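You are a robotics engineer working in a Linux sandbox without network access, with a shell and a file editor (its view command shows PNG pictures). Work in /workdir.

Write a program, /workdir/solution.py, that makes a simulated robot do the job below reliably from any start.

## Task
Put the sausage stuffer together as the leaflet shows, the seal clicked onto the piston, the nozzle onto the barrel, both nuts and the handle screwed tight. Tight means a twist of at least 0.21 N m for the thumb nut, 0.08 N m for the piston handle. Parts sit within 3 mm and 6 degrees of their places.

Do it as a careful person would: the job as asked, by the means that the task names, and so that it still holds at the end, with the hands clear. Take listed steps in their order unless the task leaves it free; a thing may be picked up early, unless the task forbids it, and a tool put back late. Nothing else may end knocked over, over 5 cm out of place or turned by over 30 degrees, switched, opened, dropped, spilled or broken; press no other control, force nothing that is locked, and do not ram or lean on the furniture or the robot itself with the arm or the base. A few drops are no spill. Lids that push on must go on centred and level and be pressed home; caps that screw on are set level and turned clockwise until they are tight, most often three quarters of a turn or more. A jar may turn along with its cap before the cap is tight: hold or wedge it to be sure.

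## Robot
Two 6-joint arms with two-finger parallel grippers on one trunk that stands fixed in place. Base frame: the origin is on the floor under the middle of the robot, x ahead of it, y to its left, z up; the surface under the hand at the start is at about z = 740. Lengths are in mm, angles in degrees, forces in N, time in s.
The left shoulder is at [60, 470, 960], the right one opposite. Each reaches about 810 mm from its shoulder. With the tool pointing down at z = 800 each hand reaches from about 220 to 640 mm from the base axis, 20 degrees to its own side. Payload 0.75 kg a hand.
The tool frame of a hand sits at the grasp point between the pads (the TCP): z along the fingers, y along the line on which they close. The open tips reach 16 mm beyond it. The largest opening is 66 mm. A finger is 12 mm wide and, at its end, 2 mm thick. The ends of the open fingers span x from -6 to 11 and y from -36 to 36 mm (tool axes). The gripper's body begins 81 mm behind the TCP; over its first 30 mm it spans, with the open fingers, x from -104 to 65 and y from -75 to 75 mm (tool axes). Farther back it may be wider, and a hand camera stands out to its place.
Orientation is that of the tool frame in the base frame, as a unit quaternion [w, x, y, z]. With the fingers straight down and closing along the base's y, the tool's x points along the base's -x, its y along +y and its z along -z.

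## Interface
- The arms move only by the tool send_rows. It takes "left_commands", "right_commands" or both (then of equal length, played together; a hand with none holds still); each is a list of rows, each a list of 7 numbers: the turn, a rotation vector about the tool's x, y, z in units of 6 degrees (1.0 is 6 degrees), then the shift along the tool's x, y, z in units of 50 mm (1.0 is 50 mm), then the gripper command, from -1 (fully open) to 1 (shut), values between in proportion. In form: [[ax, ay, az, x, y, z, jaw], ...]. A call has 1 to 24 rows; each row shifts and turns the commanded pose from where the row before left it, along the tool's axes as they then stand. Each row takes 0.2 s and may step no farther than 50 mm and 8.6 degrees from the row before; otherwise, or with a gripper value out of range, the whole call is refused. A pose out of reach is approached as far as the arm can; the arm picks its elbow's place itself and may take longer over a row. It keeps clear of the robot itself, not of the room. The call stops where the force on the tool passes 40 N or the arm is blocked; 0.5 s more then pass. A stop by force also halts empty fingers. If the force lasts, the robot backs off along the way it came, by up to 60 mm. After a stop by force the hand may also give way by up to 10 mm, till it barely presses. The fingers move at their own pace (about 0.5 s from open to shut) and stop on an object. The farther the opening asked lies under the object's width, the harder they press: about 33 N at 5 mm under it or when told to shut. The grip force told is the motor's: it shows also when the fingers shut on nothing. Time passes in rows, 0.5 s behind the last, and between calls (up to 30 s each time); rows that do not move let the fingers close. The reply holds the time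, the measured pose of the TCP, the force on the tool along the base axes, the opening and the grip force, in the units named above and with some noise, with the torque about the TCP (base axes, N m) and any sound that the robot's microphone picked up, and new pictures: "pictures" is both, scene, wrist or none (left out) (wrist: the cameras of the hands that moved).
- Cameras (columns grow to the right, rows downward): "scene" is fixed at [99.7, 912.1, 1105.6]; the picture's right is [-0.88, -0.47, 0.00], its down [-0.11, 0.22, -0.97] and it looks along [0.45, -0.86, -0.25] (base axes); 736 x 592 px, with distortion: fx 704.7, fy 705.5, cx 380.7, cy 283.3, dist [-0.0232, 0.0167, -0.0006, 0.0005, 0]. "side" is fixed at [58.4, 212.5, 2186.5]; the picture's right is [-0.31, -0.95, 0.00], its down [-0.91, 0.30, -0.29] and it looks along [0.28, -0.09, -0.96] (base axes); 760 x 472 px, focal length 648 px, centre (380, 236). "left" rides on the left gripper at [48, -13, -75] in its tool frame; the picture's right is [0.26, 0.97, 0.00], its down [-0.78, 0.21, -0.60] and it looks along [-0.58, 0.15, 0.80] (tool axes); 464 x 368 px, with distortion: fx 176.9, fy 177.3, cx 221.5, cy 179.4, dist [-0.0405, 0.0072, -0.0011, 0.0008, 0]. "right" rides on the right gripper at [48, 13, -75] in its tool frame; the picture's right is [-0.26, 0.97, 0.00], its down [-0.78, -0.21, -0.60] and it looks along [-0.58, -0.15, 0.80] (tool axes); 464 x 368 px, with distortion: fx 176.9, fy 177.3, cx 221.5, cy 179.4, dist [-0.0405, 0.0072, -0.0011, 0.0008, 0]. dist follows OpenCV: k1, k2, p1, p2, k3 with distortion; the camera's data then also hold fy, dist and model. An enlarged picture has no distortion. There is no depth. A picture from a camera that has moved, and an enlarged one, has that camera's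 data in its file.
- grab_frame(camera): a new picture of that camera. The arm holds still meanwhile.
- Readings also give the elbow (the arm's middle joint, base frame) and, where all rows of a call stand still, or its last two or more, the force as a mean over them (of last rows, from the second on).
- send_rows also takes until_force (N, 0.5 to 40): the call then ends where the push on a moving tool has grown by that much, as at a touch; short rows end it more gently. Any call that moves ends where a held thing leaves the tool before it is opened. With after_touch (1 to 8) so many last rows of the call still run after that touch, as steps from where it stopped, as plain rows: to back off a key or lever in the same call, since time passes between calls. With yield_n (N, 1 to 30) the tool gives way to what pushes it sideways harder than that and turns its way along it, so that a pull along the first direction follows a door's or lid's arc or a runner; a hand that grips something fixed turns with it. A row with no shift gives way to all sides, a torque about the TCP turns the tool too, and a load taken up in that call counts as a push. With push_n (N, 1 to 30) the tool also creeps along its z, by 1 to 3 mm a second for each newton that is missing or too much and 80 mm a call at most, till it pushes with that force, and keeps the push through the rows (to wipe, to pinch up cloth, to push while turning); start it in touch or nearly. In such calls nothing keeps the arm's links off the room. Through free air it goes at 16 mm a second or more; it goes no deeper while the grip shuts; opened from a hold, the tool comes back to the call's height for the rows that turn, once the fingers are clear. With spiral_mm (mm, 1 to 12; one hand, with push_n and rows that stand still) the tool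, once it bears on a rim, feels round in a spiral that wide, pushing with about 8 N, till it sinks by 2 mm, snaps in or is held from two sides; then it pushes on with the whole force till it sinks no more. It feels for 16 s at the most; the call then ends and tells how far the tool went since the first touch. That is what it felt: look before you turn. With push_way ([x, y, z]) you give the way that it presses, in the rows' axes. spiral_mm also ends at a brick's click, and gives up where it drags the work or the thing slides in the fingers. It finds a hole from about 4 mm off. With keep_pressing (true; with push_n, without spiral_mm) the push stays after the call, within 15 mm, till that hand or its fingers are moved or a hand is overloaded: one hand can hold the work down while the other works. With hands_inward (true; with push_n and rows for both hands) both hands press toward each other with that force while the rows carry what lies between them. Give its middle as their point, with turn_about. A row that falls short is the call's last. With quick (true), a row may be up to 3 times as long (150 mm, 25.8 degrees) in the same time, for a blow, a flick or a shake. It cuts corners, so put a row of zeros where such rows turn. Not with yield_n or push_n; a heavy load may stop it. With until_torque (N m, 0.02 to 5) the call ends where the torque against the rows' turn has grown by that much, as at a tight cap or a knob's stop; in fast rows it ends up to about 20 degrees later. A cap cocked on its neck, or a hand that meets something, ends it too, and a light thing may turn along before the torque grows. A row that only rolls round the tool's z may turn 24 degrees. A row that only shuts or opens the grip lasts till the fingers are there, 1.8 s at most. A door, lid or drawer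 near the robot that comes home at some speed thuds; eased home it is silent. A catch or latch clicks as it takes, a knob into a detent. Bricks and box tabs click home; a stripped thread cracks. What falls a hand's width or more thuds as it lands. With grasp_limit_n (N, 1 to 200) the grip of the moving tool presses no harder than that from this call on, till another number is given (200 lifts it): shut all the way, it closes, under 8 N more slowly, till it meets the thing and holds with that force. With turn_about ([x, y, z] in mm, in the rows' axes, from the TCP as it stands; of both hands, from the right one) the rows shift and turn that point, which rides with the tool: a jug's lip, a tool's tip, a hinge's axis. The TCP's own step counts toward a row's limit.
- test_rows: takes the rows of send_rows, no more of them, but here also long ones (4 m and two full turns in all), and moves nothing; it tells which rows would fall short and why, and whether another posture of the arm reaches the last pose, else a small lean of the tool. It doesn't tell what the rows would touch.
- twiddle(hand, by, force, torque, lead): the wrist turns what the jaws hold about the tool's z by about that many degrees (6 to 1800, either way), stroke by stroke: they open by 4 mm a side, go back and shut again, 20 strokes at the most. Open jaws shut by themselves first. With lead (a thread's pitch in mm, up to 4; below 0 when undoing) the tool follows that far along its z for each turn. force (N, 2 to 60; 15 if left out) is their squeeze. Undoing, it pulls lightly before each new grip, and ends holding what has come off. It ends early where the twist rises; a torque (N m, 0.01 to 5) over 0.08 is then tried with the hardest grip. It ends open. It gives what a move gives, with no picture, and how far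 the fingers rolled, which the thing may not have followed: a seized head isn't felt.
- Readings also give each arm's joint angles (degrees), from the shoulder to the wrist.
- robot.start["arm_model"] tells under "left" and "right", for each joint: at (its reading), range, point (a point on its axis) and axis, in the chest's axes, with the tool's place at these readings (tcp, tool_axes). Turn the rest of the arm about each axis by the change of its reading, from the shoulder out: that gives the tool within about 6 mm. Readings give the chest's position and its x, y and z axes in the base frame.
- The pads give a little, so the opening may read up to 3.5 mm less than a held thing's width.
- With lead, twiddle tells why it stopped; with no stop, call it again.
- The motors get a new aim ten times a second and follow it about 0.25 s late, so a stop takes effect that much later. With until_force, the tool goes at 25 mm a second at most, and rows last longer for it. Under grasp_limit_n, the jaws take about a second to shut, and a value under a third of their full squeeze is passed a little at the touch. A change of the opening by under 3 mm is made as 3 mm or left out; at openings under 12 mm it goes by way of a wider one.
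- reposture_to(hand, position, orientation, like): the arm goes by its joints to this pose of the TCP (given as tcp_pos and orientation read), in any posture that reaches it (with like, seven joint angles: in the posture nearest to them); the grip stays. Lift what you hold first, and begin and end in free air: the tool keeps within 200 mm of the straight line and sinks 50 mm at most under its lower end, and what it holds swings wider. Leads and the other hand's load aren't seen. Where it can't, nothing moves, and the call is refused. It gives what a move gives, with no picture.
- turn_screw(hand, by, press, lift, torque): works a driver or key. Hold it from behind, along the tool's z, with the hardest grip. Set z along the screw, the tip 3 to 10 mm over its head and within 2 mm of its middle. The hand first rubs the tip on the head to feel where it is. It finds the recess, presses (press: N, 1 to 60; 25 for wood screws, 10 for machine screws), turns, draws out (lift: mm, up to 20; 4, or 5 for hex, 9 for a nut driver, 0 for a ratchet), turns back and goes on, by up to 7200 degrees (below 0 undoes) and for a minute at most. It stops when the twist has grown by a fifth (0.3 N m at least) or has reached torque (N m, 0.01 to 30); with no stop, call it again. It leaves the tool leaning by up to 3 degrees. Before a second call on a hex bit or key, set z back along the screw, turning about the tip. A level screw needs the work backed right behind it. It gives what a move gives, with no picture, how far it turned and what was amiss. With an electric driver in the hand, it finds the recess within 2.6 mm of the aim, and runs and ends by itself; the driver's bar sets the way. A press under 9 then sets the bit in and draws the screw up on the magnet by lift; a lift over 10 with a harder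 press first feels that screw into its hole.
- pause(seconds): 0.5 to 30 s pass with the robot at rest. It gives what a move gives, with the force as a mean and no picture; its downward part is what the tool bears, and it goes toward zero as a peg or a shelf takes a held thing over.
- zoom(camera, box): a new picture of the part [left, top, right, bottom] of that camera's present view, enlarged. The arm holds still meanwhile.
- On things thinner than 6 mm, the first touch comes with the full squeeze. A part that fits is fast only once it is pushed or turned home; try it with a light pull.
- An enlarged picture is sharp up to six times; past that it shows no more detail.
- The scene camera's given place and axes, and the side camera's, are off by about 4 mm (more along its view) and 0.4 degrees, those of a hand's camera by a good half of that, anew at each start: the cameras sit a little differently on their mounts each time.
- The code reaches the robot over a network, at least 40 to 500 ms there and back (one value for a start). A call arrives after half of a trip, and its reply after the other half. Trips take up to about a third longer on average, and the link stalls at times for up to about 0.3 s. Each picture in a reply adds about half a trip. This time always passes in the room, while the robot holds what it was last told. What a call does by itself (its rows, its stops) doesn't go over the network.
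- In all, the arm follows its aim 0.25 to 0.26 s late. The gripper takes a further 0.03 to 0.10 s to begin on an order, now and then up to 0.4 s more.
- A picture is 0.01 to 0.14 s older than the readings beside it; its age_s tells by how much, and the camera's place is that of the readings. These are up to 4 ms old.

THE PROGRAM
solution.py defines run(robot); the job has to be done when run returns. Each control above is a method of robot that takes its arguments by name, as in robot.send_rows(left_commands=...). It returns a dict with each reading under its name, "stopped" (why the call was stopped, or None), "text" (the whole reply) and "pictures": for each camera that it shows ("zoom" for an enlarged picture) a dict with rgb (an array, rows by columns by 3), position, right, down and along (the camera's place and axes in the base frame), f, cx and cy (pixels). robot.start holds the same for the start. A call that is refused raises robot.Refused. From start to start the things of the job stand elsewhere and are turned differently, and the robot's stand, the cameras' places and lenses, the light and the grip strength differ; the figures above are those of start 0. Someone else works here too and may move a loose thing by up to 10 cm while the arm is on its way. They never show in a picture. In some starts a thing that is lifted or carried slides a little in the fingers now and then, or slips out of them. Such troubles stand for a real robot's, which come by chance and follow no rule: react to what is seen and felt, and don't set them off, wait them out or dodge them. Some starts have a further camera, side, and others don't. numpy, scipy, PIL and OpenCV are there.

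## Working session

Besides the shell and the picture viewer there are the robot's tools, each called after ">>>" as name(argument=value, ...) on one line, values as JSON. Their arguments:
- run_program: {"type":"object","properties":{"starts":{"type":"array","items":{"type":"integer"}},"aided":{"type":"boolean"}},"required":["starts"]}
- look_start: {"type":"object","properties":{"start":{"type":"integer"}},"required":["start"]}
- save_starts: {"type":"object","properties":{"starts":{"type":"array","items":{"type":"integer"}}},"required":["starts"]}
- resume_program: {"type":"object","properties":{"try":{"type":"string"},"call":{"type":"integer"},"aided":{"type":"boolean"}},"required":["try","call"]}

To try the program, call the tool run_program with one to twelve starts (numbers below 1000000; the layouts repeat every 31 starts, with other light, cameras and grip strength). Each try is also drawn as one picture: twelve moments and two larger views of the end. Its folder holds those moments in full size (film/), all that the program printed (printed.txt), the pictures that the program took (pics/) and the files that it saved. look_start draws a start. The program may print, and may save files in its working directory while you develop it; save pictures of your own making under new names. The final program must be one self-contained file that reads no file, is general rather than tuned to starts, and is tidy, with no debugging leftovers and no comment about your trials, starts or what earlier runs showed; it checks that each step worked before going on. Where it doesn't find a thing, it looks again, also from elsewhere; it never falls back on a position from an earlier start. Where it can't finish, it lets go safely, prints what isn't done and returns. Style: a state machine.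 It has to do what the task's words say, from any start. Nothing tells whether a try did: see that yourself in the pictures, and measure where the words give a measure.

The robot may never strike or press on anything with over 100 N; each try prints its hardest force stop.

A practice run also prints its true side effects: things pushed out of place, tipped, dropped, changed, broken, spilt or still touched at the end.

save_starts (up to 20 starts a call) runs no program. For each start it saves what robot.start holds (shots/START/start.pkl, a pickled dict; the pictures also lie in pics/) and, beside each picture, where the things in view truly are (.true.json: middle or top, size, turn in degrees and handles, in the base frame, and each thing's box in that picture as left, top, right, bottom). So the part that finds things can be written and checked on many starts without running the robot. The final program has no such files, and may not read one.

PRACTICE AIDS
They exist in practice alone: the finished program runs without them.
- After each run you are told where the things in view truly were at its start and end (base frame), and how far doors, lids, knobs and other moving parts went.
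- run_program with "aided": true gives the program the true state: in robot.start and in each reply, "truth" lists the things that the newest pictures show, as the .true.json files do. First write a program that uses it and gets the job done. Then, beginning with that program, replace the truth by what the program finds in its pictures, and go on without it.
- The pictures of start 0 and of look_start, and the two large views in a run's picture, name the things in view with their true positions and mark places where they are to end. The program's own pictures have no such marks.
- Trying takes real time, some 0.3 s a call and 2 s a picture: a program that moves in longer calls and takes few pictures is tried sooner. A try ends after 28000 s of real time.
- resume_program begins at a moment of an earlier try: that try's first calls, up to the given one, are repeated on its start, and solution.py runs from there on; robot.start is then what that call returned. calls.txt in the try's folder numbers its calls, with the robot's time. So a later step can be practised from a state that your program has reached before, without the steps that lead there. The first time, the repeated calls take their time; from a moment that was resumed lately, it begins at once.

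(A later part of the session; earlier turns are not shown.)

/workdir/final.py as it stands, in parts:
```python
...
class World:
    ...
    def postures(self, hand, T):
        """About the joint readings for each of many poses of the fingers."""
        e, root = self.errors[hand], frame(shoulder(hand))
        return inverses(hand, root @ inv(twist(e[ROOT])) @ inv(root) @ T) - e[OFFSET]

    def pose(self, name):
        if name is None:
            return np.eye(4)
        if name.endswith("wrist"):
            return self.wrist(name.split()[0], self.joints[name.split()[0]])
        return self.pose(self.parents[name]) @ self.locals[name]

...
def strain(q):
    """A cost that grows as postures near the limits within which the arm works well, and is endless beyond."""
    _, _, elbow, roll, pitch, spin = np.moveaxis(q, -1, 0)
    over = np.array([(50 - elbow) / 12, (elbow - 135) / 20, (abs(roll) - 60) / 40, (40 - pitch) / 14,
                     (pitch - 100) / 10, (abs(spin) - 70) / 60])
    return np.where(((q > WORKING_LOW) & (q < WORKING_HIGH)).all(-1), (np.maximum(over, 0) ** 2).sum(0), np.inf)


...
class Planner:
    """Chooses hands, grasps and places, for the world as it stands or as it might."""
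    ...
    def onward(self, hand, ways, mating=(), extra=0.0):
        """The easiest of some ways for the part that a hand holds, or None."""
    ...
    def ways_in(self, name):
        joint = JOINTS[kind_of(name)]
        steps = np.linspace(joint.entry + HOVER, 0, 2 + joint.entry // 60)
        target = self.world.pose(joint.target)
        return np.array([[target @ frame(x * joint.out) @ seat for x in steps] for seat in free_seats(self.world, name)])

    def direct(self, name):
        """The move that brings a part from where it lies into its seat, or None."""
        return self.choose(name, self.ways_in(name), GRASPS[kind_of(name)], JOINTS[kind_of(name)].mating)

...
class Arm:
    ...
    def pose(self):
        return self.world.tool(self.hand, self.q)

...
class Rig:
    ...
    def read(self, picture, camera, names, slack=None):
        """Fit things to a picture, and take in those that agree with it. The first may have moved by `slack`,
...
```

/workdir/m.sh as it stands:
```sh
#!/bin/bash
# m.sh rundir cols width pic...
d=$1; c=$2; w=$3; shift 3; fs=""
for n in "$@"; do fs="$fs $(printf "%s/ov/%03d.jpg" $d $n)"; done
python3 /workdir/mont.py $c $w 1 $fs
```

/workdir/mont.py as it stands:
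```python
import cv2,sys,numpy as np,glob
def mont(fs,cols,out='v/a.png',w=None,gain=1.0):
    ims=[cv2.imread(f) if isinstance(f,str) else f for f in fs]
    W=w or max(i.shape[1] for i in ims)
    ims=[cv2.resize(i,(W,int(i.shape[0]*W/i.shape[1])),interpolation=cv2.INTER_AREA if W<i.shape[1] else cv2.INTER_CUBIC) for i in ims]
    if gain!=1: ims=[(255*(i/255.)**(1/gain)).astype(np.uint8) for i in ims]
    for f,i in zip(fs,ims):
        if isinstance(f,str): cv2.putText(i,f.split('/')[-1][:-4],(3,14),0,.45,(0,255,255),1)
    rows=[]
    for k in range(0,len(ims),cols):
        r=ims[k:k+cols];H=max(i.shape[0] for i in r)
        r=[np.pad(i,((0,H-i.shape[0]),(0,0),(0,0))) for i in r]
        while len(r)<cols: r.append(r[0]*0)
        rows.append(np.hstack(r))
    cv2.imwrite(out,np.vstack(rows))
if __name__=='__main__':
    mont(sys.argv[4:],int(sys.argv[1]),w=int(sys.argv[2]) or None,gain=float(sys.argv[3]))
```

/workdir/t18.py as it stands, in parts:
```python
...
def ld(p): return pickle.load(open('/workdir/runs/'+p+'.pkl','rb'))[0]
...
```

```bash
cd /workdir && grep -v '^  pic' runs/041_start29/log.txt | sed -n 1,75p | cut -c1-200
```

```text
DROPS {'bridge': 0.7477905685275414, 'first nut': 0.33092134075741575}
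SAVED 0 at call 0
STATE SURVEY clock 0 real 0
  facing -1.0
  facing 243.0
  facing 241.0
  facing None
  facing None
SAVED 37 at call 37
STATE BASE clock 52 real 118
 REACH base right cost 2.1 lean 50 (515.9 -179.8 739.9 | yaw 11.1 tilt 0.0) to (475.2 -237.9 740.0 | yaw 51.4 tilt 0.0) call 37
  gripped tool (496.1 -101.7 805.8 | yaw -34.2 tilt 129.9) open 15.6 F [-0.8  2.   4.7] M [ 0.01  0.   -0.17] call 50
 DRAGGED (461.8 -226.2 740.0 | yaw 52.7 tilt 0.1) planned (475.2 -237.9 740.0 | yaw 51.4 tilt 0.0)
SAVED 56 at call 56
STATE BASE clock 85 real 190
 REACH base right cost 0.6 lean 50 (461.8 -226.2 740.0 | yaw 52.7 tilt 0.1) to (446.5 -154.3 740.0 | yaw 92.1 tilt 0.0) call 56
  gripped tool (519.0 -277.3 805.8 | yaw 67.1 tilt 129.8) open 15.6 F [4.6 2.6 0.2] M [0.03 0.03 0.  ] call 69
 DRAGGED (457.3 -159.0 739.8 | yaw 90.9 tilt 0.1) planned (446.5 -154.3 740.0 | yaw 92.1 tilt 0.0)
SAVED 75 at call 75
STATE BASE clock 121 real 262
 REACH base right cost 0.1 lean 50 (457.3 -159.0 739.8 | yaw 90.9 tilt 0.1) to (424.3 -141.2 740.0 | yaw 80.1 tilt 0.0) call 75
  gripped tool (386.0 -164.5 804.9 | yaw 136.4 tilt 129.9) open 15.6 F [-0.5  0.   0.7] M [ 0.07 -0.17 -0.17] call 88
 DRAGGED (432.9 -148.4 740.0 | yaw 85.5 tilt 0.1) planned (424.3 -141.2 740.0 | yaw 80.1 tilt 0.0)
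SAVED 94 at call 94
STATE BASE clock 148 real 315
SAVED 94 at call 94
STATE BARREL clock 148 real 318
 REACH barrel left cost 6.8 lean 45 (572.7 177.0 744.0 | yaw 178.3 tilt 0.1) to (432.9 -148.4 759.0 | yaw 85.5 tilt 0.1) call 94
  gripped tool (549.5 207.7 846.8 | yaw -134.0 tilt 135.8) open 6.5 F [ 1.3 -0.5  0.2] M [ 0.06  0.02 -0.02] call 109
 PUT left (593.8 180.6 744.0 | yaw 176.5 tilt 0.0)
 REACH barrel left cost 6.9 lean 45 (593.5 180.9 744.0 | yaw 176.4 tilt 0.2) to (433.0 -148.7 759.0 | yaw 85.5 tilt 0.1) call 120
  gripped tool (565.2 208.5 845.3 | yaw -133.2 tilt 135.4) open 6.8 F [-2.6  0.4  4.2] M [-0.14  0.22 -0.05] call 129
 PUT left (593.8 180.4 744.0 | yaw 176.5 tilt 0.0)
 REACH barrel left cost 6.9 lean 45 (593.3 180.5 743.9 | yaw 178.4 tilt 0.3) to (433.0 -148.7 759.0 | yaw 85.5 tilt 0.1) call 140
  gripped tool (566.9 210.0 846.3 | yaw -136.9 tilt 135.4) open 6.5 F [ 0.1 -0.8 -0.2] M [-0.05  0.08 -0.04] call 150
 PUT left (593.9 180.7 744.0 | yaw 176.5 tilt 0.0)
 REACH barrel left cost 7.0 lean 45 (593.2 180.4 743.9 | yaw -178.1 tilt 0.3) to (433.2 -148.6 759.0 | yaw 85.4 tilt 0.1) call 163
  gripped tool (564.9 207.9 846.1 | yaw -133.0 tilt 135.5) open 6.5 F [ 2.6 -3.2 -0. ] M [-0.05  0.14 -0.01] call 173
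 PUT left (594.0 180.8 744.0 | yaw 176.5 tilt 0.0)
TROUBLE BARREL Trouble('the barrel could not be fetched') call 187
   at run > go > fit_barrel > bring
SAVED 187 at call 187
STATE RECOVER clock 260 real 553
 RECOVERED BASE barrel(593.5 178.2 744.0 | yaw 176.6 tilt 0.2); first nut(385.7 268.7 740.8 | yaw 1.3 tilt 7.8)
SAVED 201 at call 201
STATE BASE clock 274 real 591
SAVED 201 at call 201
STATE BARREL clock 274 real 593
 REACH barrel left cost 7.1 lean 45 (593.5 178.2 744.0 | yaw 176.6 tilt 0.2) to (433.4 -147.7 759.0 | yaw 85.5 tilt 0.1) call 201
  gripped tool (566.8 206.5 845.3 | yaw -135.4 tilt 135.8) open 6.5 F [ 1.  -1.4 -0.1] M [-0.02  0.11  0.04] call 217
 PUT left (594.6 181.7 744.0 | yaw 176.5 tilt 0.0)
 REACH barrel left cost 7.1 lean 45 (595.0 181.8 744.0 | yaw 175.5 tilt 0.2) to (433.3 -147.7 759.0 | yaw 85.5 tilt 0.1) call 230
  gripped tool (570.6 212.3 845.1 | yaw -139.5 tilt 135.5) open 7.6 F [-3.7  2.2  2.3] M [-0.04  0.19 -0.04] call 239
 PUT left (594.6 181.7 744.0 | yaw 176.5 tilt 0.0)
 REACH barrel left cost 7.0 lean 45 (595.4 181.5 744.0 | yaw 175.7 tilt 0.2) to (433.3 -147.7 759.0 | yaw 85.5 tilt 0.1) call 251
  gripped tool (571.0 212.0 845.4 | yaw -139.9 tilt 135.3) open 6.8 F [-0.5 -0.1  3.2] M [-0.1   0.19  0.04] call 263
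 PUT left (594.5 181.8 744.0 | yaw 176.5 tilt 0.0)
 REACH barrel left cost 7.1 lean 45 (594.4 183.0 743.9 | yaw 177.6 tilt 0.2) to (433.2 -147.8 759.0 | yaw 85.5 tilt 0.1) call 275
  gripped tool (568.8 213.5 845.2 | yaw -138.1 tilt 135.2) open 7.2 F [ 2.1 -2.6 -0.1] M [ 0.02  0.09 -0.01] call 286
 PUT left (594.5 181.7 744.0 | yaw 176.5 tilt 0.0)
TROUBLE BARREL Trouble('the barrel could not be fetched') call 297
   at run > go > fit_barrel > bring
SAVED 297 at call 297
STATE RECOVER clock 386 real 788
 RECOVERED BASE barrel(594.0 180.4 744.0 | yaw 175.1 tilt 0.1); first nut(385.5 268.7 741.0 | yaw 1.3 tilt 7.8)
SAVED 312 at call 312
STATE BASE clock 401 real 821
SAVED 312 at call 312
STATE BARREL clock 401 real 824
 REACH barrel left cost 7.1 lean 45 (594.0 180.4 744.0 | yaw 175.1 tilt 0.1) to (433.4 -147.6 759.0 | yaw 85.5 tilt 0.2) call 312
  gripped tool (569.1 211.2 845.7 | yaw -140.2 tilt 135.7) open 6.8 F [ 1.6 -2.1 -0.4] M [0.03 0.17 0.  ] call 325
 PUT left (594.7 182.0 744.0 | yaw 176.5 tilt 0.0)
 REACH barrel left cost 7.1 lean 45 (594.7 182.7 743.9 | yaw 176.5 tilt 0.3) to (433.4 -147.7 759.0 | yaw 85.5 tilt 0.2) call 336
  gripped tool (570.6 211.8 845.9 | yaw -139.1 tilt 135.0) open 6.5 F [ 0.8 -1.6  5.1] M [-0.13  0.32 -0.02] call 353
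 PUT left (594.7 182.0 744.0 | yaw 176.5 tilt 0.0)
```

```bash
cd /workdir && grep -v '^  pic' runs/041_start29/log.txt | grep -B12 -A3 'Dropped' | cut -c1-200; awk '/STATE SEAL/{f=1} f' runs/041_start11/log.txt | head -90 | cut -c1-200
```

```text
STATE BASE clock 531 real 1064
SAVED 425 at call 425
STATE BARREL clock 531 real 1067
 REACH barrel left cost 7.1 lean 45 (594.9 182.2 744.0 | yaw 177.1 tilt 0.2) to (433.3 -147.5 759.0 | yaw 85.5 tilt 0.2) call 425
  gripped tool (568.4 211.0 846.0 | yaw -138.8 tilt 135.2) open 6.5 F [ 1.5 -2.1  0.3] M [-0.01  0.14 -0.07] call 437
 PUT left (594.7 182.3 744.0 | yaw 176.5 tilt 0.0)
 REACH barrel left cost 7.1 lean 45 (593.7 181.3 743.9 | yaw 173.6 tilt 0.2) to (433.3 -147.5 759.0 | yaw 85.5 tilt 0.2) call 449
  gripped tool (569.7 213.3 845.0 | yaw -141.7 tilt 134.5) open 7.6 F [-1.2  0.8  0.8] M [ 0.04  0.15 -0.02] call 461
 PUT left (594.8 182.3 744.0 | yaw 176.5 tilt 0.0)
 REACH barrel left cost 7.1 lean 45 (596.6 182.3 744.0 | yaw 176.7 tilt 0.3) to (433.3 -147.5 759.0 | yaw 85.5 tilt 0.2) call 472
  gripped tool (571.1 212.9 845.2 | yaw -138.2 tilt 135.3) open 6.8 F [-0.3 -0.9  0.8] M [-0.07  0.33  0.03] call 485
  call 489 send_rows stopped in row 7 (left hand): the held thing left the tool; the commanded pose is now the measured one heard: thud / stopped in row 7 (left hand): the held thing left the tool; th
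TROUBLE BARREL Dropped('the barrel slipped out of the left hand') call 489
   at run > go > fit_barrel > bring > carry_on > arrive > go_near > go > travel > _follow > follow > play
SAVED 489 at call 489
STATE RECOVER clock 614 real 1216
STATE SEAL clock 265 real 601
 REACH seal right cost 3.1 lean 44 (465.0 -247.1 744.0 | yaw -2.0 tilt 0.1) to (471.5 -366.3 761.1 | yaw 4.2 tilt 0.1) call 182
  pic 126 right f=597: seal 0.93 n568 s1.0 w5 -0.0 -0.3 0.3 -0.2 -0.1 0.0
  pic 127 right f=434: seal 0.90 n484 s0.8 w3 0.6 0.1 0.1 -0.0 -0.1 -0.0
  pic 128 right f=498: seal 0.87 n583 s1.3 w2 0.2 -0.2 0.3 -0.0 -0.0 -0.0
  gripped tool (494.4 -231.7 765.4 | yaw -71.5 tilt 135.8) open 6.7 F [-3.  -2.6  1. ] M [ 0.03 -0.04  0.01] call 199
  pic 129 right f=342: seal 0.81 n379 s2.2 w11 1.2 -3.0 3.2 0.1 2.0 4.1
  pic 130 right f=340: seal 0.81 n376 s0.4 w4 0.0 0.1 0.4 -0.1 -0.1 0.1
  pic 131 scene f=3436: piston 0.73 n90 s0.8 w1 -0.8 3.6 1.4 -0.1 0.0 -0.0
  pic 132 right f=340: seal 0.78 n377 s0.2 w4 0.0 0.0 0.1 0.1 -0.0 -0.0
  pic 133 right f=280: piston* REJECT 0.61 n16 s0.1 w8 0.2 -0.1 0.0 -0.0 0.0 -0.0; seal 0.82 n312 s0.2 w2 0.0 -0.0 -0.0 0.1 0.0 -0.0
  pic 134 scene f=4335: piston REJECT 0.00 n0 s0.0 w0 0.0 0.0 0.0 0.0 0.0 0.0; seal REJECT 0.00 n0 s0.0 w0 0.0 0.0 0.0 0.0 0.0 0.0
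TROUBLE SEAL Trouble("the seal and the piston can't be seen together") call 209
   at run > go > fit_seal > line_up > measure
SAVED 209 at call 209
STATE RECOVER clock 300 real 676
  pic 135 scene f=2285: base 0.81 n772 s3.7 w1 0.8 -1.1 -0.4 0.0 0.0 -0.4
  pic 136 scene f=3493: piston* 0.70 n91 s0.4 w1 -0.5 3.0 1.3 -0.0 0.0 0.0
  pic 137 left f=906: bridge 0.95 n296 s1.1 w3 1.4 -0.8 -2.1 -0.0 -0.0 0.1
  pic 138 scene f=4316: first nut 1.14 n205 s1.0 w7 -1.5 0.7 1.3 -0.0 0.1 0.0
  pic 139 scene f=4338: second nut 0.76 n113 s0.3 w1 -0.0 0.3 0.1 -0.0 0.0 -0.0
  pic 140 scene f=4338: handle 0.70 n233 s1.0 w2 -2.0 0.2 -1.1 0.0 -0.0 -0.1
 RECOVERED SEAL seal(307.5 -389.8 1050.0 | yaw -88.7 tilt 45.3)
SAVED 219 at call 219
STATE SEAL clock 312 real 720
  pic 141 right f=340: seal 0.77 n379 s0.5 w4 -0.0 0.0 -0.2 -0.2 0.2 -0.1
  pic 142 left f=805: piston 0.86 n448 s1.4 w1 -0.4 0.4 1.3 -0.1 -0.1 -0.4
  pic 143 right f=340: seal 0.79 n377 s0.2 w4 -0.0 -0.1 -0.1 -0.3 -0.1 -0.1
  pic 144 left f=1037: piston* 0.88 n147 s2.0 w2 0.4 0.8 0.9 -0.0 -0.1 11.3; seal 0.93 n308 s1.6 w3 -0.9 2.3 -1.0 -0.2 0.7 -0.0
  pic 145 scene f=4335: piston 1.00 n289 s2.3 w2 1.5 1.8 0.9 -0.0 0.0 2.2; seal 0.98 n401 s1.3 w1 0.4 1.3 -0.1 -0.0 0.1 0.0
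  pic 146 right f=280: piston* REJECT 0.25 n18 s0.3 w3 -0.2 0.0 -0.2 -0.0 -0.0 0.2; seal 0.80 n312 s0.5 w1 0.1 -0.0 -0.3 0.1 -0.0 0.0
TROUBLE SEAL NoWay("the right arm can't reach") call 228
   at run > go > fit_seal > line_up > glide > line > solve
SAVED 228 at call 228
STATE RECOVER clock 321 real 744
  pic 147 scene f=2285: base 0.81 n776 s2.0 w1 0.4 -1.1 -0.5 -0.0 0.0 -0.1
  pic 148 scene f=3493: piston 0.83 n146 s0.5 w1 3.0 2.6 1.6 0.0 0.0 0.0
  pic 149 left f=905: bridge 0.95 n299 s1.0 w3 1.3 -1.3 -2.1 -0.0 -0.0 0.0
  pic 150 scene f=4316: first nut 1.13 n205 s0.3 w1 -0.2 1.1 1.1 0.0 0.0 -0.0
  pic 151 scene f=4338: second nut 0.77 n113 s0.3 w1 -0.1 0.5 0.2 -0.0 0.0 -0.0
  pic 152 scene f=4338: handle 0.69 n233 s0.5 w1 -2.0 -0.1 -0.9 0.0 -0.0 -0.0
 RECOVERED SEAL seal(307.2 -388.4 1053.3 | yaw -88.2 tilt 45.4)
SAVED 239 at call 239
STATE SEAL clock 339 real 792
 PUT right (302.1 -358.5 744.0 | yaw -60.9 tilt 0.0)
  pic 153 right f=340: seal 0.83 n376 s0.5 w4 -0.0 -0.1 -0.3 0.4 0.3 0.2
  pic 154 right f=441: seal 0.93 n475 s0.4 w12 -0.5 -0.1 0.1 -0.2 0.1 0.2
 REACH seal right cost 3.1 lean 44 (301.8 -358.1 744.0 | yaw -60.7 tilt 0.2) to (472.0 -366.0 761.1 | yaw 162.2 tilt 0.2) call 247
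  pic 155 right f=596: seal 0.97 n564 s0.7 w2 -0.1 -0.3 0.1 -0.1 0.0 -0.0
  pic 156 right f=442: seal 0.91 n465 s0.7 w2 0.3 0.1 -0.2 0.0 -0.0 0.0
  pic 157 right f=501: seal 0.88 n576 s1.4 w2 -0.3 0.2 -0.0 0.0 0.0 -0.0
  gripped tool (329.1 -375.8 764.4 | yaw -130.3 tilt 135.7) open 7.0 F [1.4 1.9 6.5] M [ 0.13 -0.08  0.  ] call 258
  pic 158 right f=338: seal 0.81 n387 s2.4 w11 2.0 -5.2 2.0 -2.4 1.2 5.2
  pic 159 right f=338: seal 0.80 n386 s0.3 w4 0.1 -0.0 0.2 0.3 0.0 0.1
  pic 160 scene f=3464: piston 0.82 n100 s0.3 w1 1.0 0.8 0.6 0.0 0.0 0.0
  pic 161 right f=338: seal 0.79 n385 s0.6 w4 0.0 -0.0 0.0 -0.6 -0.5 -0.2
  pic 162 right f=274: piston* REJECT 0.49 n23 s0.5 w8 -1.4 -0.8 -0.2 0.0 -0.0 0.0; seal 0.83 n313 s0.3 w2 0.0 -0.0 0.0 0.0 -0.1 0.0
  pic 163 scene f=4335: piston REJECT 0.00 n0 s0.0 w0 0.0 0.0 0.0 0.0 0.0 0.0; seal REJECT 0.00 n0 s0.0 w0 0.0 0.0 0.0 0.0 0.0 0.0
TROUBLE SEAL Trouble("the seal and the piston can't be seen together") call 269
   at run > go > fit_seal > line_up > measure
SAVED 269 at call 269
STATE RECOVER clock 384 real 887
  pic 164 scene f=2285: base 0.82 n772 s1.4 w1 0.3 -1.2 -0.6 -0.0 0.0 -0.0
  pic 165 scene f=3493: piston 0.78 n103 s0.3 w1 0.9 0.8 0.5 0.0 0.0 0.0
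  pic 166 left f=906: bridge 0.96 n300 s1.0 w3 1.1 -1.5 -2.2 -0.0 -0.0 0.0
  pic 167 scene f=4316: first nut 1.14 n205 s0.3 w1 -0.2 1.2 1.1 0.0 0.0 -0.0
  pic 168 scene f=4338: second nut 0.76 n113 s0.4 w1 -0.1 0.9 0.4 -0.0 0.0 -0.0
  pic 169 scene f=4338: handle 0.68 n233 s0.5 w1 -1.6 -0.2 -0.7 0.0 -0.0 -0.0
 RECOVERED SEAL seal(308.0 -387.6 1052.5 | yaw -88.5 tilt 42.9)
SAVED 279 at call 279
STATE SEAL clock 397 real 927
  pic 170 right f=337: seal 0.79 n384 s0.3 w4 -0.0 -0.1 0.0 -0.3 0.1 -0.0
  pic 171 left f=796: piston 0.87 n449 s1.0 w1 0.2 0.9 1.1 -0.0 0.0 0.0
  pic 172 right f=335: seal 0.81 n379 s0.4 w4 -0.0 -0.1 -0.0 -0.3 -0.3 -0.1
  pic 173 left f=1036: piston* 0.81 n150 s2.0 w2 2.3 1.5 2.1 0.0 0.1 -9.2; seal 0.92 n307 s1.4 w3 -1.3 1.8 -0.8 -0.1 0.6 -0.0
  pic 174 scene f=4335: piston 0.90 n290 s2.6 w2 3.2 2.1 1.6 0.0 0.0 -2.4; seal 1.00 n403 s1.1 w1 -0.1 2.6 -0.9 -0.0 0.1 0.1
  pic 175 left f=1050: piston 0.78 n134 s0.5 w1 -0.3 -0.7 -0.7 -0.0 0.0 0.0; seal 0.93 n314 s1.2 w2 -1.3 2.3 -1.2 -0.0 -0.0 -0.0
  lined up sd[0.4 0.9 0.4 0.2 0.2 1. ] seal h 172.6 (-0.4 -0.3 172.6 | yaw -0.3 tilt 0.3) F [-1.6  1.2  0.2] open 6.7 call 290
  pic 176 right f=335: seal 0.76 n269 s0.2 w4 0.0 -0.0 -0.1 0.2 0.1 0.0
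  pic 177 right f=288: piston* 0.67 n307 s1.4 w5 -0.4 -0.7 0.8 0.0 -0.2 -0.2; seal 0.84 n242 s0.2 w2 -0.0 0.0 0.0 0.1 0.0 -0.1
  pic 178 scene f=4342: piston 0.93 n610 s2.2 w1 6.9 5.3 3.6 0.1 0.0 -1.0; seal 0.96 n379 s0.9 w2 -0.3 2.6 -1.0 -0.4 0.0 -0.0
  pic 179 right f=278: piston* 0.60 n297 s1.0 w2 -0.1 0.0 0.3 0.0 -0.1 -0.2; seal 0.81 n239 s0.3 w2 -0.0 -0.0 -0.1 0.2 0.0 -0.0
  lined up sd[0.3 0.3 0.4 0.5 0.3 0.8] seal h 5.4 (0.5 0.5 5.4 | yaw -0.2 tilt 0.4) F [ 2.6  0.1 -1.6] open 6.7 call 301
  push(0,) seal h 1.5 (-1.4 0.6 1.5 | yaw -0.1 tilt 0.6) F [-1.9  0.1  1.3] open 6.7 call 302
  pic 180 right f=426: piston 0.96 n335 s0.9 w6 -0.0 -0.3 0.4 -0.0 -0.1 -1.5; seal 0.93 n256 s0.3 w6 0.2 -0.2 -0.9 0.1 -0.1 0.0
  pic 181 scene f=4342: piston 0.94 n604 s0.8 w1 4.9 4.0 2.6 0.0 -0.0 0.0; seal 1.02 n380 s0.7 w3 -0.3 2.0 -0.1 0.0 0.1 0.0
 SEAL (-0.2 0.1 9.4 | yaw 120.0 tilt 0.1)
  pic 182 right f=347: piston 0.88 n358 s1.8 w2 -0.3 -0.2 1.6 -0.1 -0.1 -0.1; seal 0.87 n319 s0.5 w1 -0.0 0.2 -0.2 0.0 0.0 -0.0
  pic 183 right f=415: piston 0.94 n569 s1.5 w2 0.1 0.5 0.5 -0.0 -0.0 -0.0; seal 0.90 n436 s0.5 w1 0.1 0.0 -0.3 -0.0 0.0 0.0
  call 322 send_rows None heard: snap
```

```bash
cd /workdir && awk '/DROPPING barrel/{f=1} f' runs/041_start30/log.txt | grep -v 'sweep.*: 0\.[0-5]' | head -70 | cut -c1-170; echo; awk '/DROPPING barrel/{f=1} f' runs/041_start23/log.txt | head -40 | cut -c1-170
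```

```text
DROPPING barrel (379.9 180.8 955.8 | yaw 0.5 tilt 0.8) call 141
  call 142 send_rows None heard: thud
TROUBLE BARREL Dropped('the barrel was let fall') call 143
   at run > go > fit_barrel > bring > carry_on > arrive > go_near > go > travel > _follow
SAVED 143 at call 143
STATE RECOVER clock 253 real 514
  pic 96 scene f=1904: base 0.74 n1028 s0.5 w1 0.1 -1.4 1.0 0.0 -0.0 0.0
  pic 97 sweep left barrel f=293 step 7.6 0.5s: 1.17 (269 288); 1.06 (418 255); 1.05 (424 359)
  pic 98 sweep left barrel f=652 step 7.1 0.1s: 2.34 (266 293); 1.49 (345 217); 1.39 (375 301)
  pic 99 try left barrel tilt89 level f=652 score 0.45 n314 s0.7 (267.9 293.9 779.7 | yaw -85.8 tilt 88.7)
  pic 100 try left barrel tilt89 lean f=652 score 0.50 n316 s1.2 (266.1 293.1 783.9 | yaw -88.5 tilt 93.5)
  pic 101 try left barrel tilt89 level f=652 score 0.40 n353 s1.3 (267.9 294.5 779.9 | yaw 91.5 tilt 88.7)
  pic 102 try left barrel tilt89 lean f=652 score 0.44 n376 s1.1 (265.8 296.9 785.9 | yaw 93.8 tilt 94.1)
  pic 103 try left barrel tilt89 level f=652 score 0.44 n310 s0.4 (268.3 291.0 779.9 | yaw -84.6 tilt 88.7)
  pic 104 try left barrel tilt89 lean f=652 score 0.50 n322 s1.3 (266.1 293.8 784.0 | yaw -88.8 tilt 93.8)
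  pic 105 sweep left barrel f=656 step 7.1 0.1s: 2.29 (268 291); 1.34 (374 298); 1.23 (351 277)
  pic 106 try left barrel tilt89 level f=656 score 0.40 n356 s1.3 (267.7 294.5 779.7 | yaw 91.6 tilt 88.8)
  pic 107 try left barrel tilt89 lean f=656 score 0.46 n352 s1.5 (266.1 292.4 785.9 | yaw 96.0 tilt 94.0)
  pic 108 try left barrel tilt89 level f=656 score 0.46 n314 s0.7 (267.6 292.9 780.9 | yaw -85.4 tilt 88.8)
  pic 109 try left barrel tilt89 lean f=656 score 0.48 n314 s1.2 (265.7 294.6 782.4 | yaw -88.1 tilt 93.3)
  pic 110 try left barrel tilt89 level f=656 score 0.40 n356 s1.2 (268.1 294.0 779.9 | yaw 92.0 tilt 88.8)
  pic 111 try left barrel tilt89 lean f=656 score 0.45 n354 s1.6 (266.5 292.7 786.1 | yaw 95.5 tilt 93.6)
  pic 112 sweep left barrel f=307 step 7.3 0.6s: 1.49 (496 261); 1.33 (314 237); 1.01 (328 190)
  pic 113 sweep left barrel f=719 step 6.8 0.1s: 1.96 (496 261); 1.25 (525 333); 1.14 (477 368)
  pic 114 try left barrel tilt89 level f=719 score 0.52 n226 s1.8 (487.0 256.9 778.2 | yaw 2.3 tilt 88.6)
  pic 115 try left barrel tilt89 lean f=719 score 0.51 n337 s1.4 (495.0 264.2 773.6 | yaw 12.4 tilt 82.1)
  pic 116 try left barrel tilt89 level f=719 score 0.39 n320 s2.5 (497.4 255.6 780.3 | yaw -179.4 tilt 88.7)
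  pic 117 try left barrel tilt89 lean f=719 score 0.39 n322 s2.2 (499.4 257.8 776.5 | yaw -178.9 tilt 85.6)
  pic 118 try left barrel tilt89 level f=719 score 0.52 n226 s1.8 (487.0 256.9 778.2 | yaw 2.3 tilt 88.6)
  pic 119 try left barrel tilt89 lean f=719 score 0.51 n232 s1.1 (489.1 259.3 775.6 | yaw 5.8 tilt 85.6)
  pic 120 try left barrel tilt89 level f=719 score 0.40 n215 s2.1 (504.4 261.0 779.9 | yaw 9.6 tilt 88.6)
  pic 121 try left barrel tilt89 lean f=719 score 0.67 n325 s2.1 (502.4 261.8 775.5 | yaw 10.5 tilt 83.5)
  facing None
  pic 122 try left barrel tilt89 level f=719 score 0.40 n338 s0.6 (484.0 255.9 780.9 | yaw -179.5 tilt 88.7)
  pic 123 try left barrel tilt89 lean f=719 score 0.38 n331 s1.1 (483.9 257.3 781.5 | yaw 178.2 tilt 93.3)
  pic 124 sweep left barrel f=549 step 7.4 0.1s: 1.82 (324 237); 1.49 (269 303); 1.04 (311 301)
  pic 125 try left barrel tilt89 level f=549 score 0.31 n320 s0.7 (313.6 233.9 779.9 | yaw -174.8 tilt 88.6)
  pic 126 try left barrel tilt89 lean f=549 score 0.24 n319 s1.0 (309.4 235.9 778.6 | yaw 179.4 tilt 86.9)
  pic 127 try left barrel tilt89 level f=549 score 0.32 n300 s1.4 (313.5 233.9 779.9 | yaw 6.4 tilt 88.6)
  pic 128 try left barrel tilt89 lean f=549 score 0.26 n304 s1.5 (312.3 235.8 778.8 | yaw 1.7 tilt 87.9)
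  pic 129 try left barrel tilt89 level f=549 score 0.20 n350 s0.8 (270.8 297.8 779.8 | yaw -71.8 tilt 88.7)
  pic 130 try left barrel tilt89 lean f=549 score 0.22 n315 s0.8 (270.2 298.3 776.3 | yaw -71.3 tilt 85.7)
  pic 131 try left barrel tilt89 level f=549 score 0.31 n320 s0.7 (313.4 233.6 780.0 | yaw -176.1 tilt 88.7)
  pic 132 try left barrel tilt89 lean f=549 score 0.24 n320 s1.2 (311.8 233.4 784.3 | yaw -177.5 tilt 93.6)
  pic 133 try left barrel tilt89 level f=549 score 0.18 n351 s1.3 (269.8 297.0 780.1 | yaw 107.5 tilt 88.7)
  pic 134 try left barrel tilt89 lean f=549 score 0.22 n347 s1.4 (267.3 299.3 785.2 | yaw 99.4 tilt 92.0)
  pic 136 sweep right barrel f=668 step 6.6 0.1s: 0.69 (417 194); 0.68 (387 169); 0.49 (364 137)
  pic 137 try right barrel tilt0 level f=668 score 0.16 n266 s0.9 (388.2 167.1 758.2 | yaw 15.2 tilt 0.0)
  pic 138 try right barrel tilt0 lean f=668 score 0.23 n271 s1.9 (380.1 170.7 760.3 | yaw 8.8 tilt 8.2)
  pic 139 try right barrel tilt89 level f=668 score 0.35 n215 s1.8 (373.0 118.8 800.6 | yaw 6.2 tilt 88.5)
  pic 140 try right barrel tilt89 lean f=668 score 0.34 n215 s1.6 (375.0 119.5 800.6 | yaw 7.6 tilt 88.6)
  pic 141 try right barrel tilt0 level f=668 score 0.18 n268 s1.7 (422.4 198.7 741.8 | yaw 1.8 tilt 0.0)
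  pic 142 try right barrel tilt0 lean f=668 score 0.25 n264 s1.3 (410.2 198.2 742.4 | yaw 2.7 tilt 6.9)
  pic 143 try right barrel tilt0 level f=668 score 0.19 n266 s1.6 (421.5 197.7 742.1 | yaw 38.6 tilt 0.1)
  pic 144 try right barrel tilt0 lean f=668 score 0.24 n261 s1.0 (411.6 195.2 742.2 | yaw 37.2 tilt 3.8)
  pic 145 try right barrel tilt89 level f=668 score 0.35 n200 s1.5 (396.3 143.6 778.9 | yaw 5.6 tilt 88.9)
  pic 146 try right barrel tilt89 lean f=668 score 0.34 n212 s1.9 (389.0 141.6 779.7 | yaw 1.8 tilt 88.5)
  pic 147 sweep right barrel f=709 step 6.4 0.1s: 0.77 (423 194); 0.69 (386 169); 0.61 (462 150)
  pic 148 try right barrel tilt0 level f=709 score 0.14 n270 s2.3 (409.2 186.3 741.6 | yaw 41.2 tilt 0.0)
  pic 149 try right barrel tilt0 lean f=709 score 0.22 n254 s2.7 (405.4 180.3 745.0 | yaw 44.7 tilt 5.6)
  pic 150 try right barrel tilt89 level f=709 score 0.35 n220 s1.5 (385.0 139.7 781.0 | yaw 0.0 tilt 88.6)
  pic 151 try right barrel tilt89 lean f=709 score 0.39 n200 s2.6 (382.0 134.1 779.2 | yaw 10.9 tilt 81.1)
  pic 152 try right barrel tilt0 level f=709 score 0.16 n274 s0.9 (426.1 197.6 739.9 | yaw 67.4 tilt 0.1)
  pic 153 try right barrel tilt0 lean f=709 score 0.21 n278 s1.5 (414.4 191.7 740.6 | yaw 63.9 tilt 5.0)
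  pic 154 try right barrel tilt0 level f=709 score 0.16 n272 s1.0 (427.0 198.6 739.2 | yaw 5.3 tilt 0.0)
  pic 155 try right barrel tilt0 lean f=709 score 0.20 n273 s1.7 (414.4 191.1 740.3 | yaw 4.3 tilt 7.1)
  pic 156 try right barrel tilt89 level f=709 score 0.16 n182 s1.8 (454.4 140.0 779.5 | yaw 37.7 tilt 88.7)
  pic 157 try right barrel tilt89 lean f=709 score 0.24 n186 s1.5 (454.7 141.6 775.8 | yaw 40.8 tilt 84.4)
  pic 158 try right barrel tilt89 level f=709 score 0.35 n221 s2.1 (387.6 141.4 779.9 | yaw 0.8 tilt 88.7)
  pic 159 try right barrel tilt89 lean f=709 score 0.38 n221 s2.0 (388.6 142.3 778.7 | yaw 0.9 tilt 88.3)

DROPPING barrel (391.3 367.7 1024.8 | yaw 173.9 tilt 12.1) call 87
  call 88 send_rows None heard: thud
TROUBLE BARREL Dropped('the barrel was let fall') call 89
   at run > go > fit_barrel > bring > carry_on > arrive > go_near > go > travel > _follow
SAVED 89 at call 89
STATE RECOVER clock 132 real 274
  pic 71 scene f=2418: base 0.90 n1338 s0.6 w1 -0.4 0.1 0.2 -0.0 -0.1 -0.0
  pic 72 sweep left barrel f=305 step 7.3 0.4s: 1.00 (380 336); 0.92 (401 441); 0.80 (491 560)
  pic 73 sweep left barrel f=670 step 6.6 0.1s: 1.68 (384 344); 0.97 (369 284); 0.87 (329 376)
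  pic 74 try left barrel tilt89 level f=670 score 0.37 n282 s0.8 (378.9 330.5 784.4 | yaw -102.4 tilt 88.7)
  pic 75 try left barrel tilt89 lean f=670 score 0.80 n310 s2.0 (385.3 329.8 794.3 | yaw -98.2 tilt 98.0)
  facing None
  pic 76 try left barrel tilt89 level f=670 score 0.36 n308 s1.0 (380.8 339.9 783.6 | yaw -100.5 tilt 88.7)
  pic 77 try left barrel tilt89 lean f=670 score 0.77 n321 s1.8 (387.3 338.5 793.3 | yaw -98.3 tilt 98.0)
  facing None
  pic 78 try left barrel tilt89 level f=670 score 0.38 n315 s0.8 (373.9 301.2 784.4 | yaw 81.8 tilt 88.8)
  pic 79 try left barrel tilt89 lean f=670 score 0.88 n277 s2.5 (378.2 295.8 793.8 | yaw 74.4 tilt 97.8)
  facing None
  pic 80 sweep left barrel f=594 step 7.0 0.1s: 1.69 (401 441); 1.63 (327 377); 1.24 (332 447)
  pic 81 try left barrel tilt89 level f=594 score 0.33 n356 s1.0 (405.4 436.5 784.0 | yaw -100.0 tilt 88.7)
  pic 82 try left barrel tilt89 lean f=594 score 0.70 n373 s2.2 (406.9 432.3 793.7 | yaw -97.8 tilt 98.0)
  facing None
  pic 83 try left barrel tilt89 level f=594 score 0.26 n394 s0.4 (405.5 439.8 783.2 | yaw 82.0 tilt 88.7)
  pic 84 try left barrel tilt89 lean f=594 score 0.61 n415 s2.6 (406.1 428.2 793.2 | yaw 74.2 tilt 98.0)
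  facing None
  pic 85 try left barrel tilt180 level f=594 score 0.18 n370 s0.9 (349.6 447.3 853.8 | yaw 173.5 tilt 180.0)
  pic 86 try left barrel tilt180 lean f=594 score 0.26 n371 s1.3 (350.6 446.8 851.9 | yaw 178.6 tilt 176.8)
  pic 87 try left barrel tilt0 level f=594 score 0.23 n418 s0.7 (328.5 449.0 744.7 | yaw -27.7 tilt 0.2)
  pic 88 try left barrel tilt0 lean f=594 score 0.27 n419 s1.5 (336.9 458.0 745.2 | yaw -31.9 tilt 7.0)
  pic 89 try left barrel tilt89 level f=594 score 0.32 n361 s1.0 (405.4 437.5 783.3 | yaw -99.1 tilt 88.7)
  pic 90 try left barrel tilt89 lean f=594 score 0.64 n386 s2.1 (407.9 435.4 791.2 | yaw -98.4 tilt 98.0)
  facing None
  pic 91 try left barrel tilt89 level f=594 score 0.47 n324 s0.8 (327.6 380.5 784.6 | yaw 167.7 tilt 88.6)
  pic 92 try left barrel tilt89 lean f=594 score 0.50 n321 s0.6 (327.5 378.9 782.2 | yaw 167.3 tilt 87.3)
  pic 93 try left barrel tilt89 level f=594 score 0.50 n287 s1.1 (327.6 380.6 784.0 | yaw -11.1 tilt 88.6)
  pic 94 try left barrel tilt89 lean f=594 score 0.62 n276 s1.3 (327.6 379.6 782.0 | yaw -9.5 tilt 86.2)
  facing None
  pic 95 try left barrel tilt89 level f=594 score 0.30 n397 s0.7 (403.0 436.6 784.1 | yaw 78.7 tilt 88.8)
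  pic 96 try left barrel tilt89 lean f=594 score 0.52 n421 s1.9 (407.5 434.0 792.4 | yaw 74.4 tilt 98.0)
  pic 97 sweep left barrel f=331 step 6.7 0.6s: 1.14 (352 314); 1.10 (434 301); 0.83 (300 256)
```

```bash
cd /workdir && ./m.sh runs/041_start30 4 460 97 100 112 121 && cp v/a.png v/b.png && ./m.sh runs/041_start23 4 460 72 75 82 97 && python3 -c "
import cv2,numpy as np
cv2.imwrite('v/a.png',np.vstack([cv2.imread('v/b.png'),cv2.imread('v/a.png')]))"
```

```text
(no output)
```

View /workdir/v/a.png

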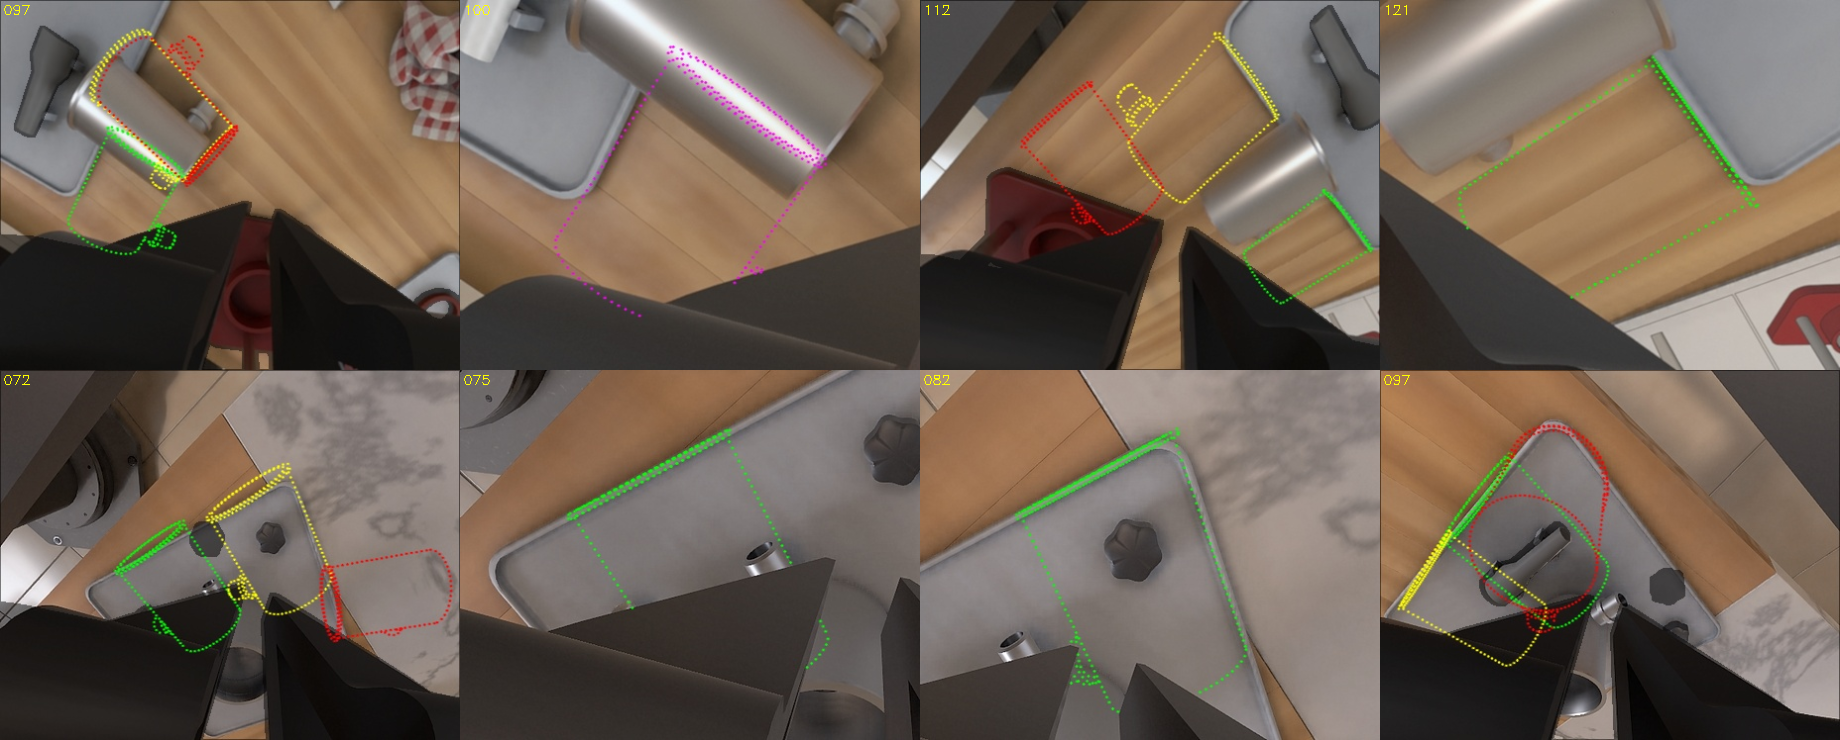

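```bash
cd /workdir && cat t18.py | head -40; cat > t30.py <<'E'
exec(open('/workdir/t18.py').read().split("if __name__")[0])
job=ld('041_start29/state_94'); W=job.world
m=Planner(W).direct('barrel'); print(m.cost,m.hand,m.grasp.cost)
print(np.round(W.postures(m.hand,np.array([W.pose('barrel')@m.grasp.pose,*(m.way@m.grasp.pose)]))))
job=ld('041_start11/state_182'); W=job.world
m=Planner(W).direct('seal'); print(m.cost,m.hand,m.grasp.cost)
print(np.round(W.postures(m.hand,np.array([W.pose('seal')@m.grasp.pose,*(m.way@m.grasp.pose)]))))
job=ld('041_start11/state_219'); W=job.world
P=Planner(W); ways=P.ways_in('seal'); Q=W.postures('right',ways@inv(W.locals['seal']))
for q in Q: 
    if np.isfinite(strain(q)).all(): print(np.round(q[0]),np.round(strain(q),1))
E
python3 t30.py
```

```text
import sys; sys.path.insert(0,'/workdir/src')
import os; os.makedirs('/tmp/off',exist_ok=True); os.chdir('/tmp/off')
from harness import *
def why(room,q,opening,load=()):
    T=room.world.tool(room.hand,q); f=FINGER_POINTS+[0,opening/2,0]; j=chain(room.hand,q)[1]
    out=[]
    sets=[('fing',apply(T,np.r_[f,f*[1,-1,1]]),0),('body',apply(T,BODY_POINTS[room.hand]),2),('arm',np.r_[np.linspace(j[2],j[3],9),np.linspace(j[3],apply(T,(0,0,-150)),3)],40)]+[(n,apply(T@l,PART_POINTS[kind_of(n)]),0) for n,l in load]
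    for n,p,m in sets:
        d=room.distances(p).min(1)-m+1000*np.isin(room.names,[a for a,_ in load]); out.append('%s:%s %.0f'%(n,room.names[d.argmin()],d.min()))
    return ' '.join(out)
def show(job,hand,goal,opening=None):
    W=job.world; a=job.arms[hand]; room=Room(W,hand); q=W.solve(hand,goal,W.postures(hand,goal)); opening=max(opening or 0,a.opening)
    print(hand,fmt(a.pose),np.round(a.q),why(room,a.q,opening,a.load)); print(' ->',fmt(goal),np.round(q),why(room,q,opening,a.load))
    for r in (40,90,150):
        for q0 in (a.q,q):
            h=lifted(hand,q0,r); print('  lift',r,None if h is None else (np.round(h),np.round([room.clearance(x,opening,a.load) for x in between(hand,q0,h)])))
    print('route',route(room,a.q,q,opening,a.load) is not None)
def ld(p): return pickle.load(open('/workdir/runs/'+p+'.pkl','rb'))[0]
home=lambda hand: tool_frame((310, 420 * SIDE[hand], 1070), 180 - 12 * SIDE[hand])
if __name__=='__main__':
    j=ld('038_start2/state_68'); m=Planner(j.world).direct('barrel'); show(j,'left',j.world.pose('barrel')@m.grasp.pose@shift(z=-110),26)
    j=ld('038_start2/state_158'); m=Planner(j.world).direct('seal'); show(j,'right',j.world.pose('seal')@m.grasp.pose@shift(z=-110),26);show(j,'right',j.world.pose('seal')@m.grasp.pose@shift(z=-45),26)
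    j=ld('038_start4/state_51'); show(j,'right',home('right'))
    j=ld('038_start4/state_232'); P=Planner(j.world); w=P.onward('left',P.ways_in('nozzle'),['base','barrel']); show(j,'left',w[0]@inv(j.world.locals['nozzle']))
6.758514098473384 left 2.25
[[ 44.  48.  69. -50.  70. 103.]
 [ 58.  57.  38.  -9.  41.   8.]
 [ 58.  60.  43. -11.  34.  10.]]
3.0625 right 0
[[ 41.  60.  61. -35.  86. -49.]
 [ 31.  25.  83. -39.  85. -68.]
 [ 31.  30.  88. -41.  78. -62.]
 [ 31.  37.  90. -43.  72. -55.]
 [ 31.  44.  90. -45.  67. -49.]]
[ 31.  27.  81. -40.  88. -64.] [0. 0. 0. 0.]
[ 33.  18.  96. -44.  72. -72.] [0. 0. 0. 0.]
[ 32.   9. 109. -48.  54. -82.] [0.  0.  0.  0.2]
[ 28.   1. 120. -49.  36. -98.] [0.3 0.5 1.2 1.9]
[  0.  -2. 124.  60.  43.  97.] [0.2 0.2 0.8 1.7]
[ -6.   5. 115.  57.  62.  82.] [0.  0.  0.1 0.3]
[ -8.  13. 103.  51.  80.  71.] [0. 0. 0. 0.]
[-7. 23. 89. 44. 95. 61.] [0. 0. 0. 0.]
[ -5.  32.  73.  37. 110.  51.] [1. 0. 0. 0.]
[ 28.  36.  65. -35. 103. -57.] [0.1 0.  0.  0. ]
```

```bash
cd /workdir && awk '/STATE BARREL/{f=1} f' runs/041_start29/log.txt | head -24 | cut -c1-200; cat > t30.py <<'E'
exec(open('/workdir/t18.py').read().split("if __name__")[0])
job=ld('041_start11/state_219'); W=job.world
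a=job.arms['right']; print(a.q)
P=Planner(W); ways=P.ways_in('seal'); joint=JOINTS['seal']
w=P.onward('right',ways,joint.mating); print(np.round(W.postures('right',w@inv(W.locals['seal']))))
E
python3 t30.py; sed -n 215,232p runs/041_start11/calls.txt | cut -c1-200
```

```text
STATE BARREL clock 148 real 318
 REACH barrel left cost 6.8 lean 45 (572.7 177.0 744.0 | yaw 178.3 tilt 0.1) to (432.9 -148.4 759.0 | yaw 85.5 tilt 0.1) call 94
  pic 80 left f=372: barrel 0.69 n415 s1.6 w18 -4.1 -4.0 3.8 0.1 0.0 2.3
  pic 81 left f=311: barrel 0.77 n348 s0.8 w3 0.4 0.3 0.7 -0.1 0.0 -0.0
  pic 82 left f=335: barrel 0.80 n389 s1.2 w3 0.1 0.3 0.3 -0.1 0.1 0.0
  gripped tool (549.5 207.7 846.8 | yaw -134.0 tilt 135.8) open 6.5 F [ 1.3 -0.5  0.2] M [ 0.06  0.02 -0.02] call 109
  pic 83 left f=241: barrel 0.69 n315 s3.4 w14 -12.2 -13.7 0.2 -6.8 7.3 0.6
 PUT left (593.8 180.6 744.0 | yaw 176.5 tilt 0.0)
  pic 84 left f=242: barrel 0.61 n320 s0.4 w6 0.3 0.1 0.2 0.1 -0.0 -0.0
  pic 85 left f=352: barrel 0.76 n401 s0.5 w16 0.8 -0.6 -0.2 0.1 -0.2 -0.1
 REACH barrel left cost 6.9 lean 45 (593.5 180.9 744.0 | yaw 176.4 tilt 0.2) to (433.0 -148.7 759.0 | yaw 85.5 tilt 0.1) call 120
  pic 86 left f=389: barrel 0.77 n363 s0.8 w18 0.1 -0.2 0.2 0.1 -0.1 5.8
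  pic 87 left f=317: barrel 0.79 n355 s0.4 w3 0.2 0.2 0.4 -0.0 0.0 -0.0
  pic 88 left f=336: barrel 0.85 n385 s0.8 w3 0.0 0.0 0.3 -0.1 0.1 -0.0
  gripped tool (565.2 208.5 845.3 | yaw -133.2 tilt 135.4) open 6.8 F [-2.6  0.4  4.2] M [-0.14  0.22 -0.05] call 129
  pic 89 left f=240: barrel 0.73 n314 s3.3 w38 -14.1 -15.4 0.4 -7.4 8.9 5.8
 PUT left (593.8 180.4 744.0 | yaw 176.5 tilt 0.0)
  pic 90 left f=245: barrel 0.69 n317 s0.7 w7 0.2 0.3 0.5 0.2 0.1 0.1
  pic 91 left f=320: barrel 0.73 n357 s0.8 w11 0.9 0.2 -0.3 0.2 -0.3 1.9
 REACH barrel left cost 6.9 lean 45 (593.3 180.5 743.9 | yaw 178.4 tilt 0.3) to (433.0 -148.7 759.0 | yaw 85.5 tilt 0.1) call 140
  pic 92 left f=389: barrel 0.70 n384 s1.1 w2 -0.1 -0.7 0.4 -0.0 -0.0 0.0
  pic 93 left f=313: barrel 0.77 n347 s0.8 w2 -0.2 -0.3 0.1 -0.0 0.0 -0.1
  pic 94 left f=338: barrel 0.80 n391 s0.8 w3 0.0 -0.1 0.0 -0.1 0.1 -0.0
  gripped tool (566.9 210.0 846.3 | yaw -136.9 tilt 135.4) open 6.5 F [ 0.1 -0.8 -0.2] M [-0.05  0.08 -0.04] call 150
[  9.16 -18.11 107.46   4.61  93.09   1.74]
[[-7. 23. 89. 44. 95. 61.]
 [-7. 28. 93. 44. 88. 55.]
 [-7. 34. 96. 45. 81. 49.]
 [-7. 42. 95. 46. 75. 44.]]
215 312.5 s send_rows
216 312.6 s zoom
217 312.8 s zoom
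218 313.1 s zoom
219 313.3 s zoom
220 317.4 s send_rows
221 317.5 s zoom
222 317.7 s zoom
223 319.8 s send_rows
224 319.8 s zoom
225 321.0 s send_rows
226 321.1 s zoom
227 321.3 s zoom
228 321.5 s zoom
229 322.9 s send_rows
230 324.0 s send_rows
231 328.6 s send_rows
232 333.7 s send_rows
```

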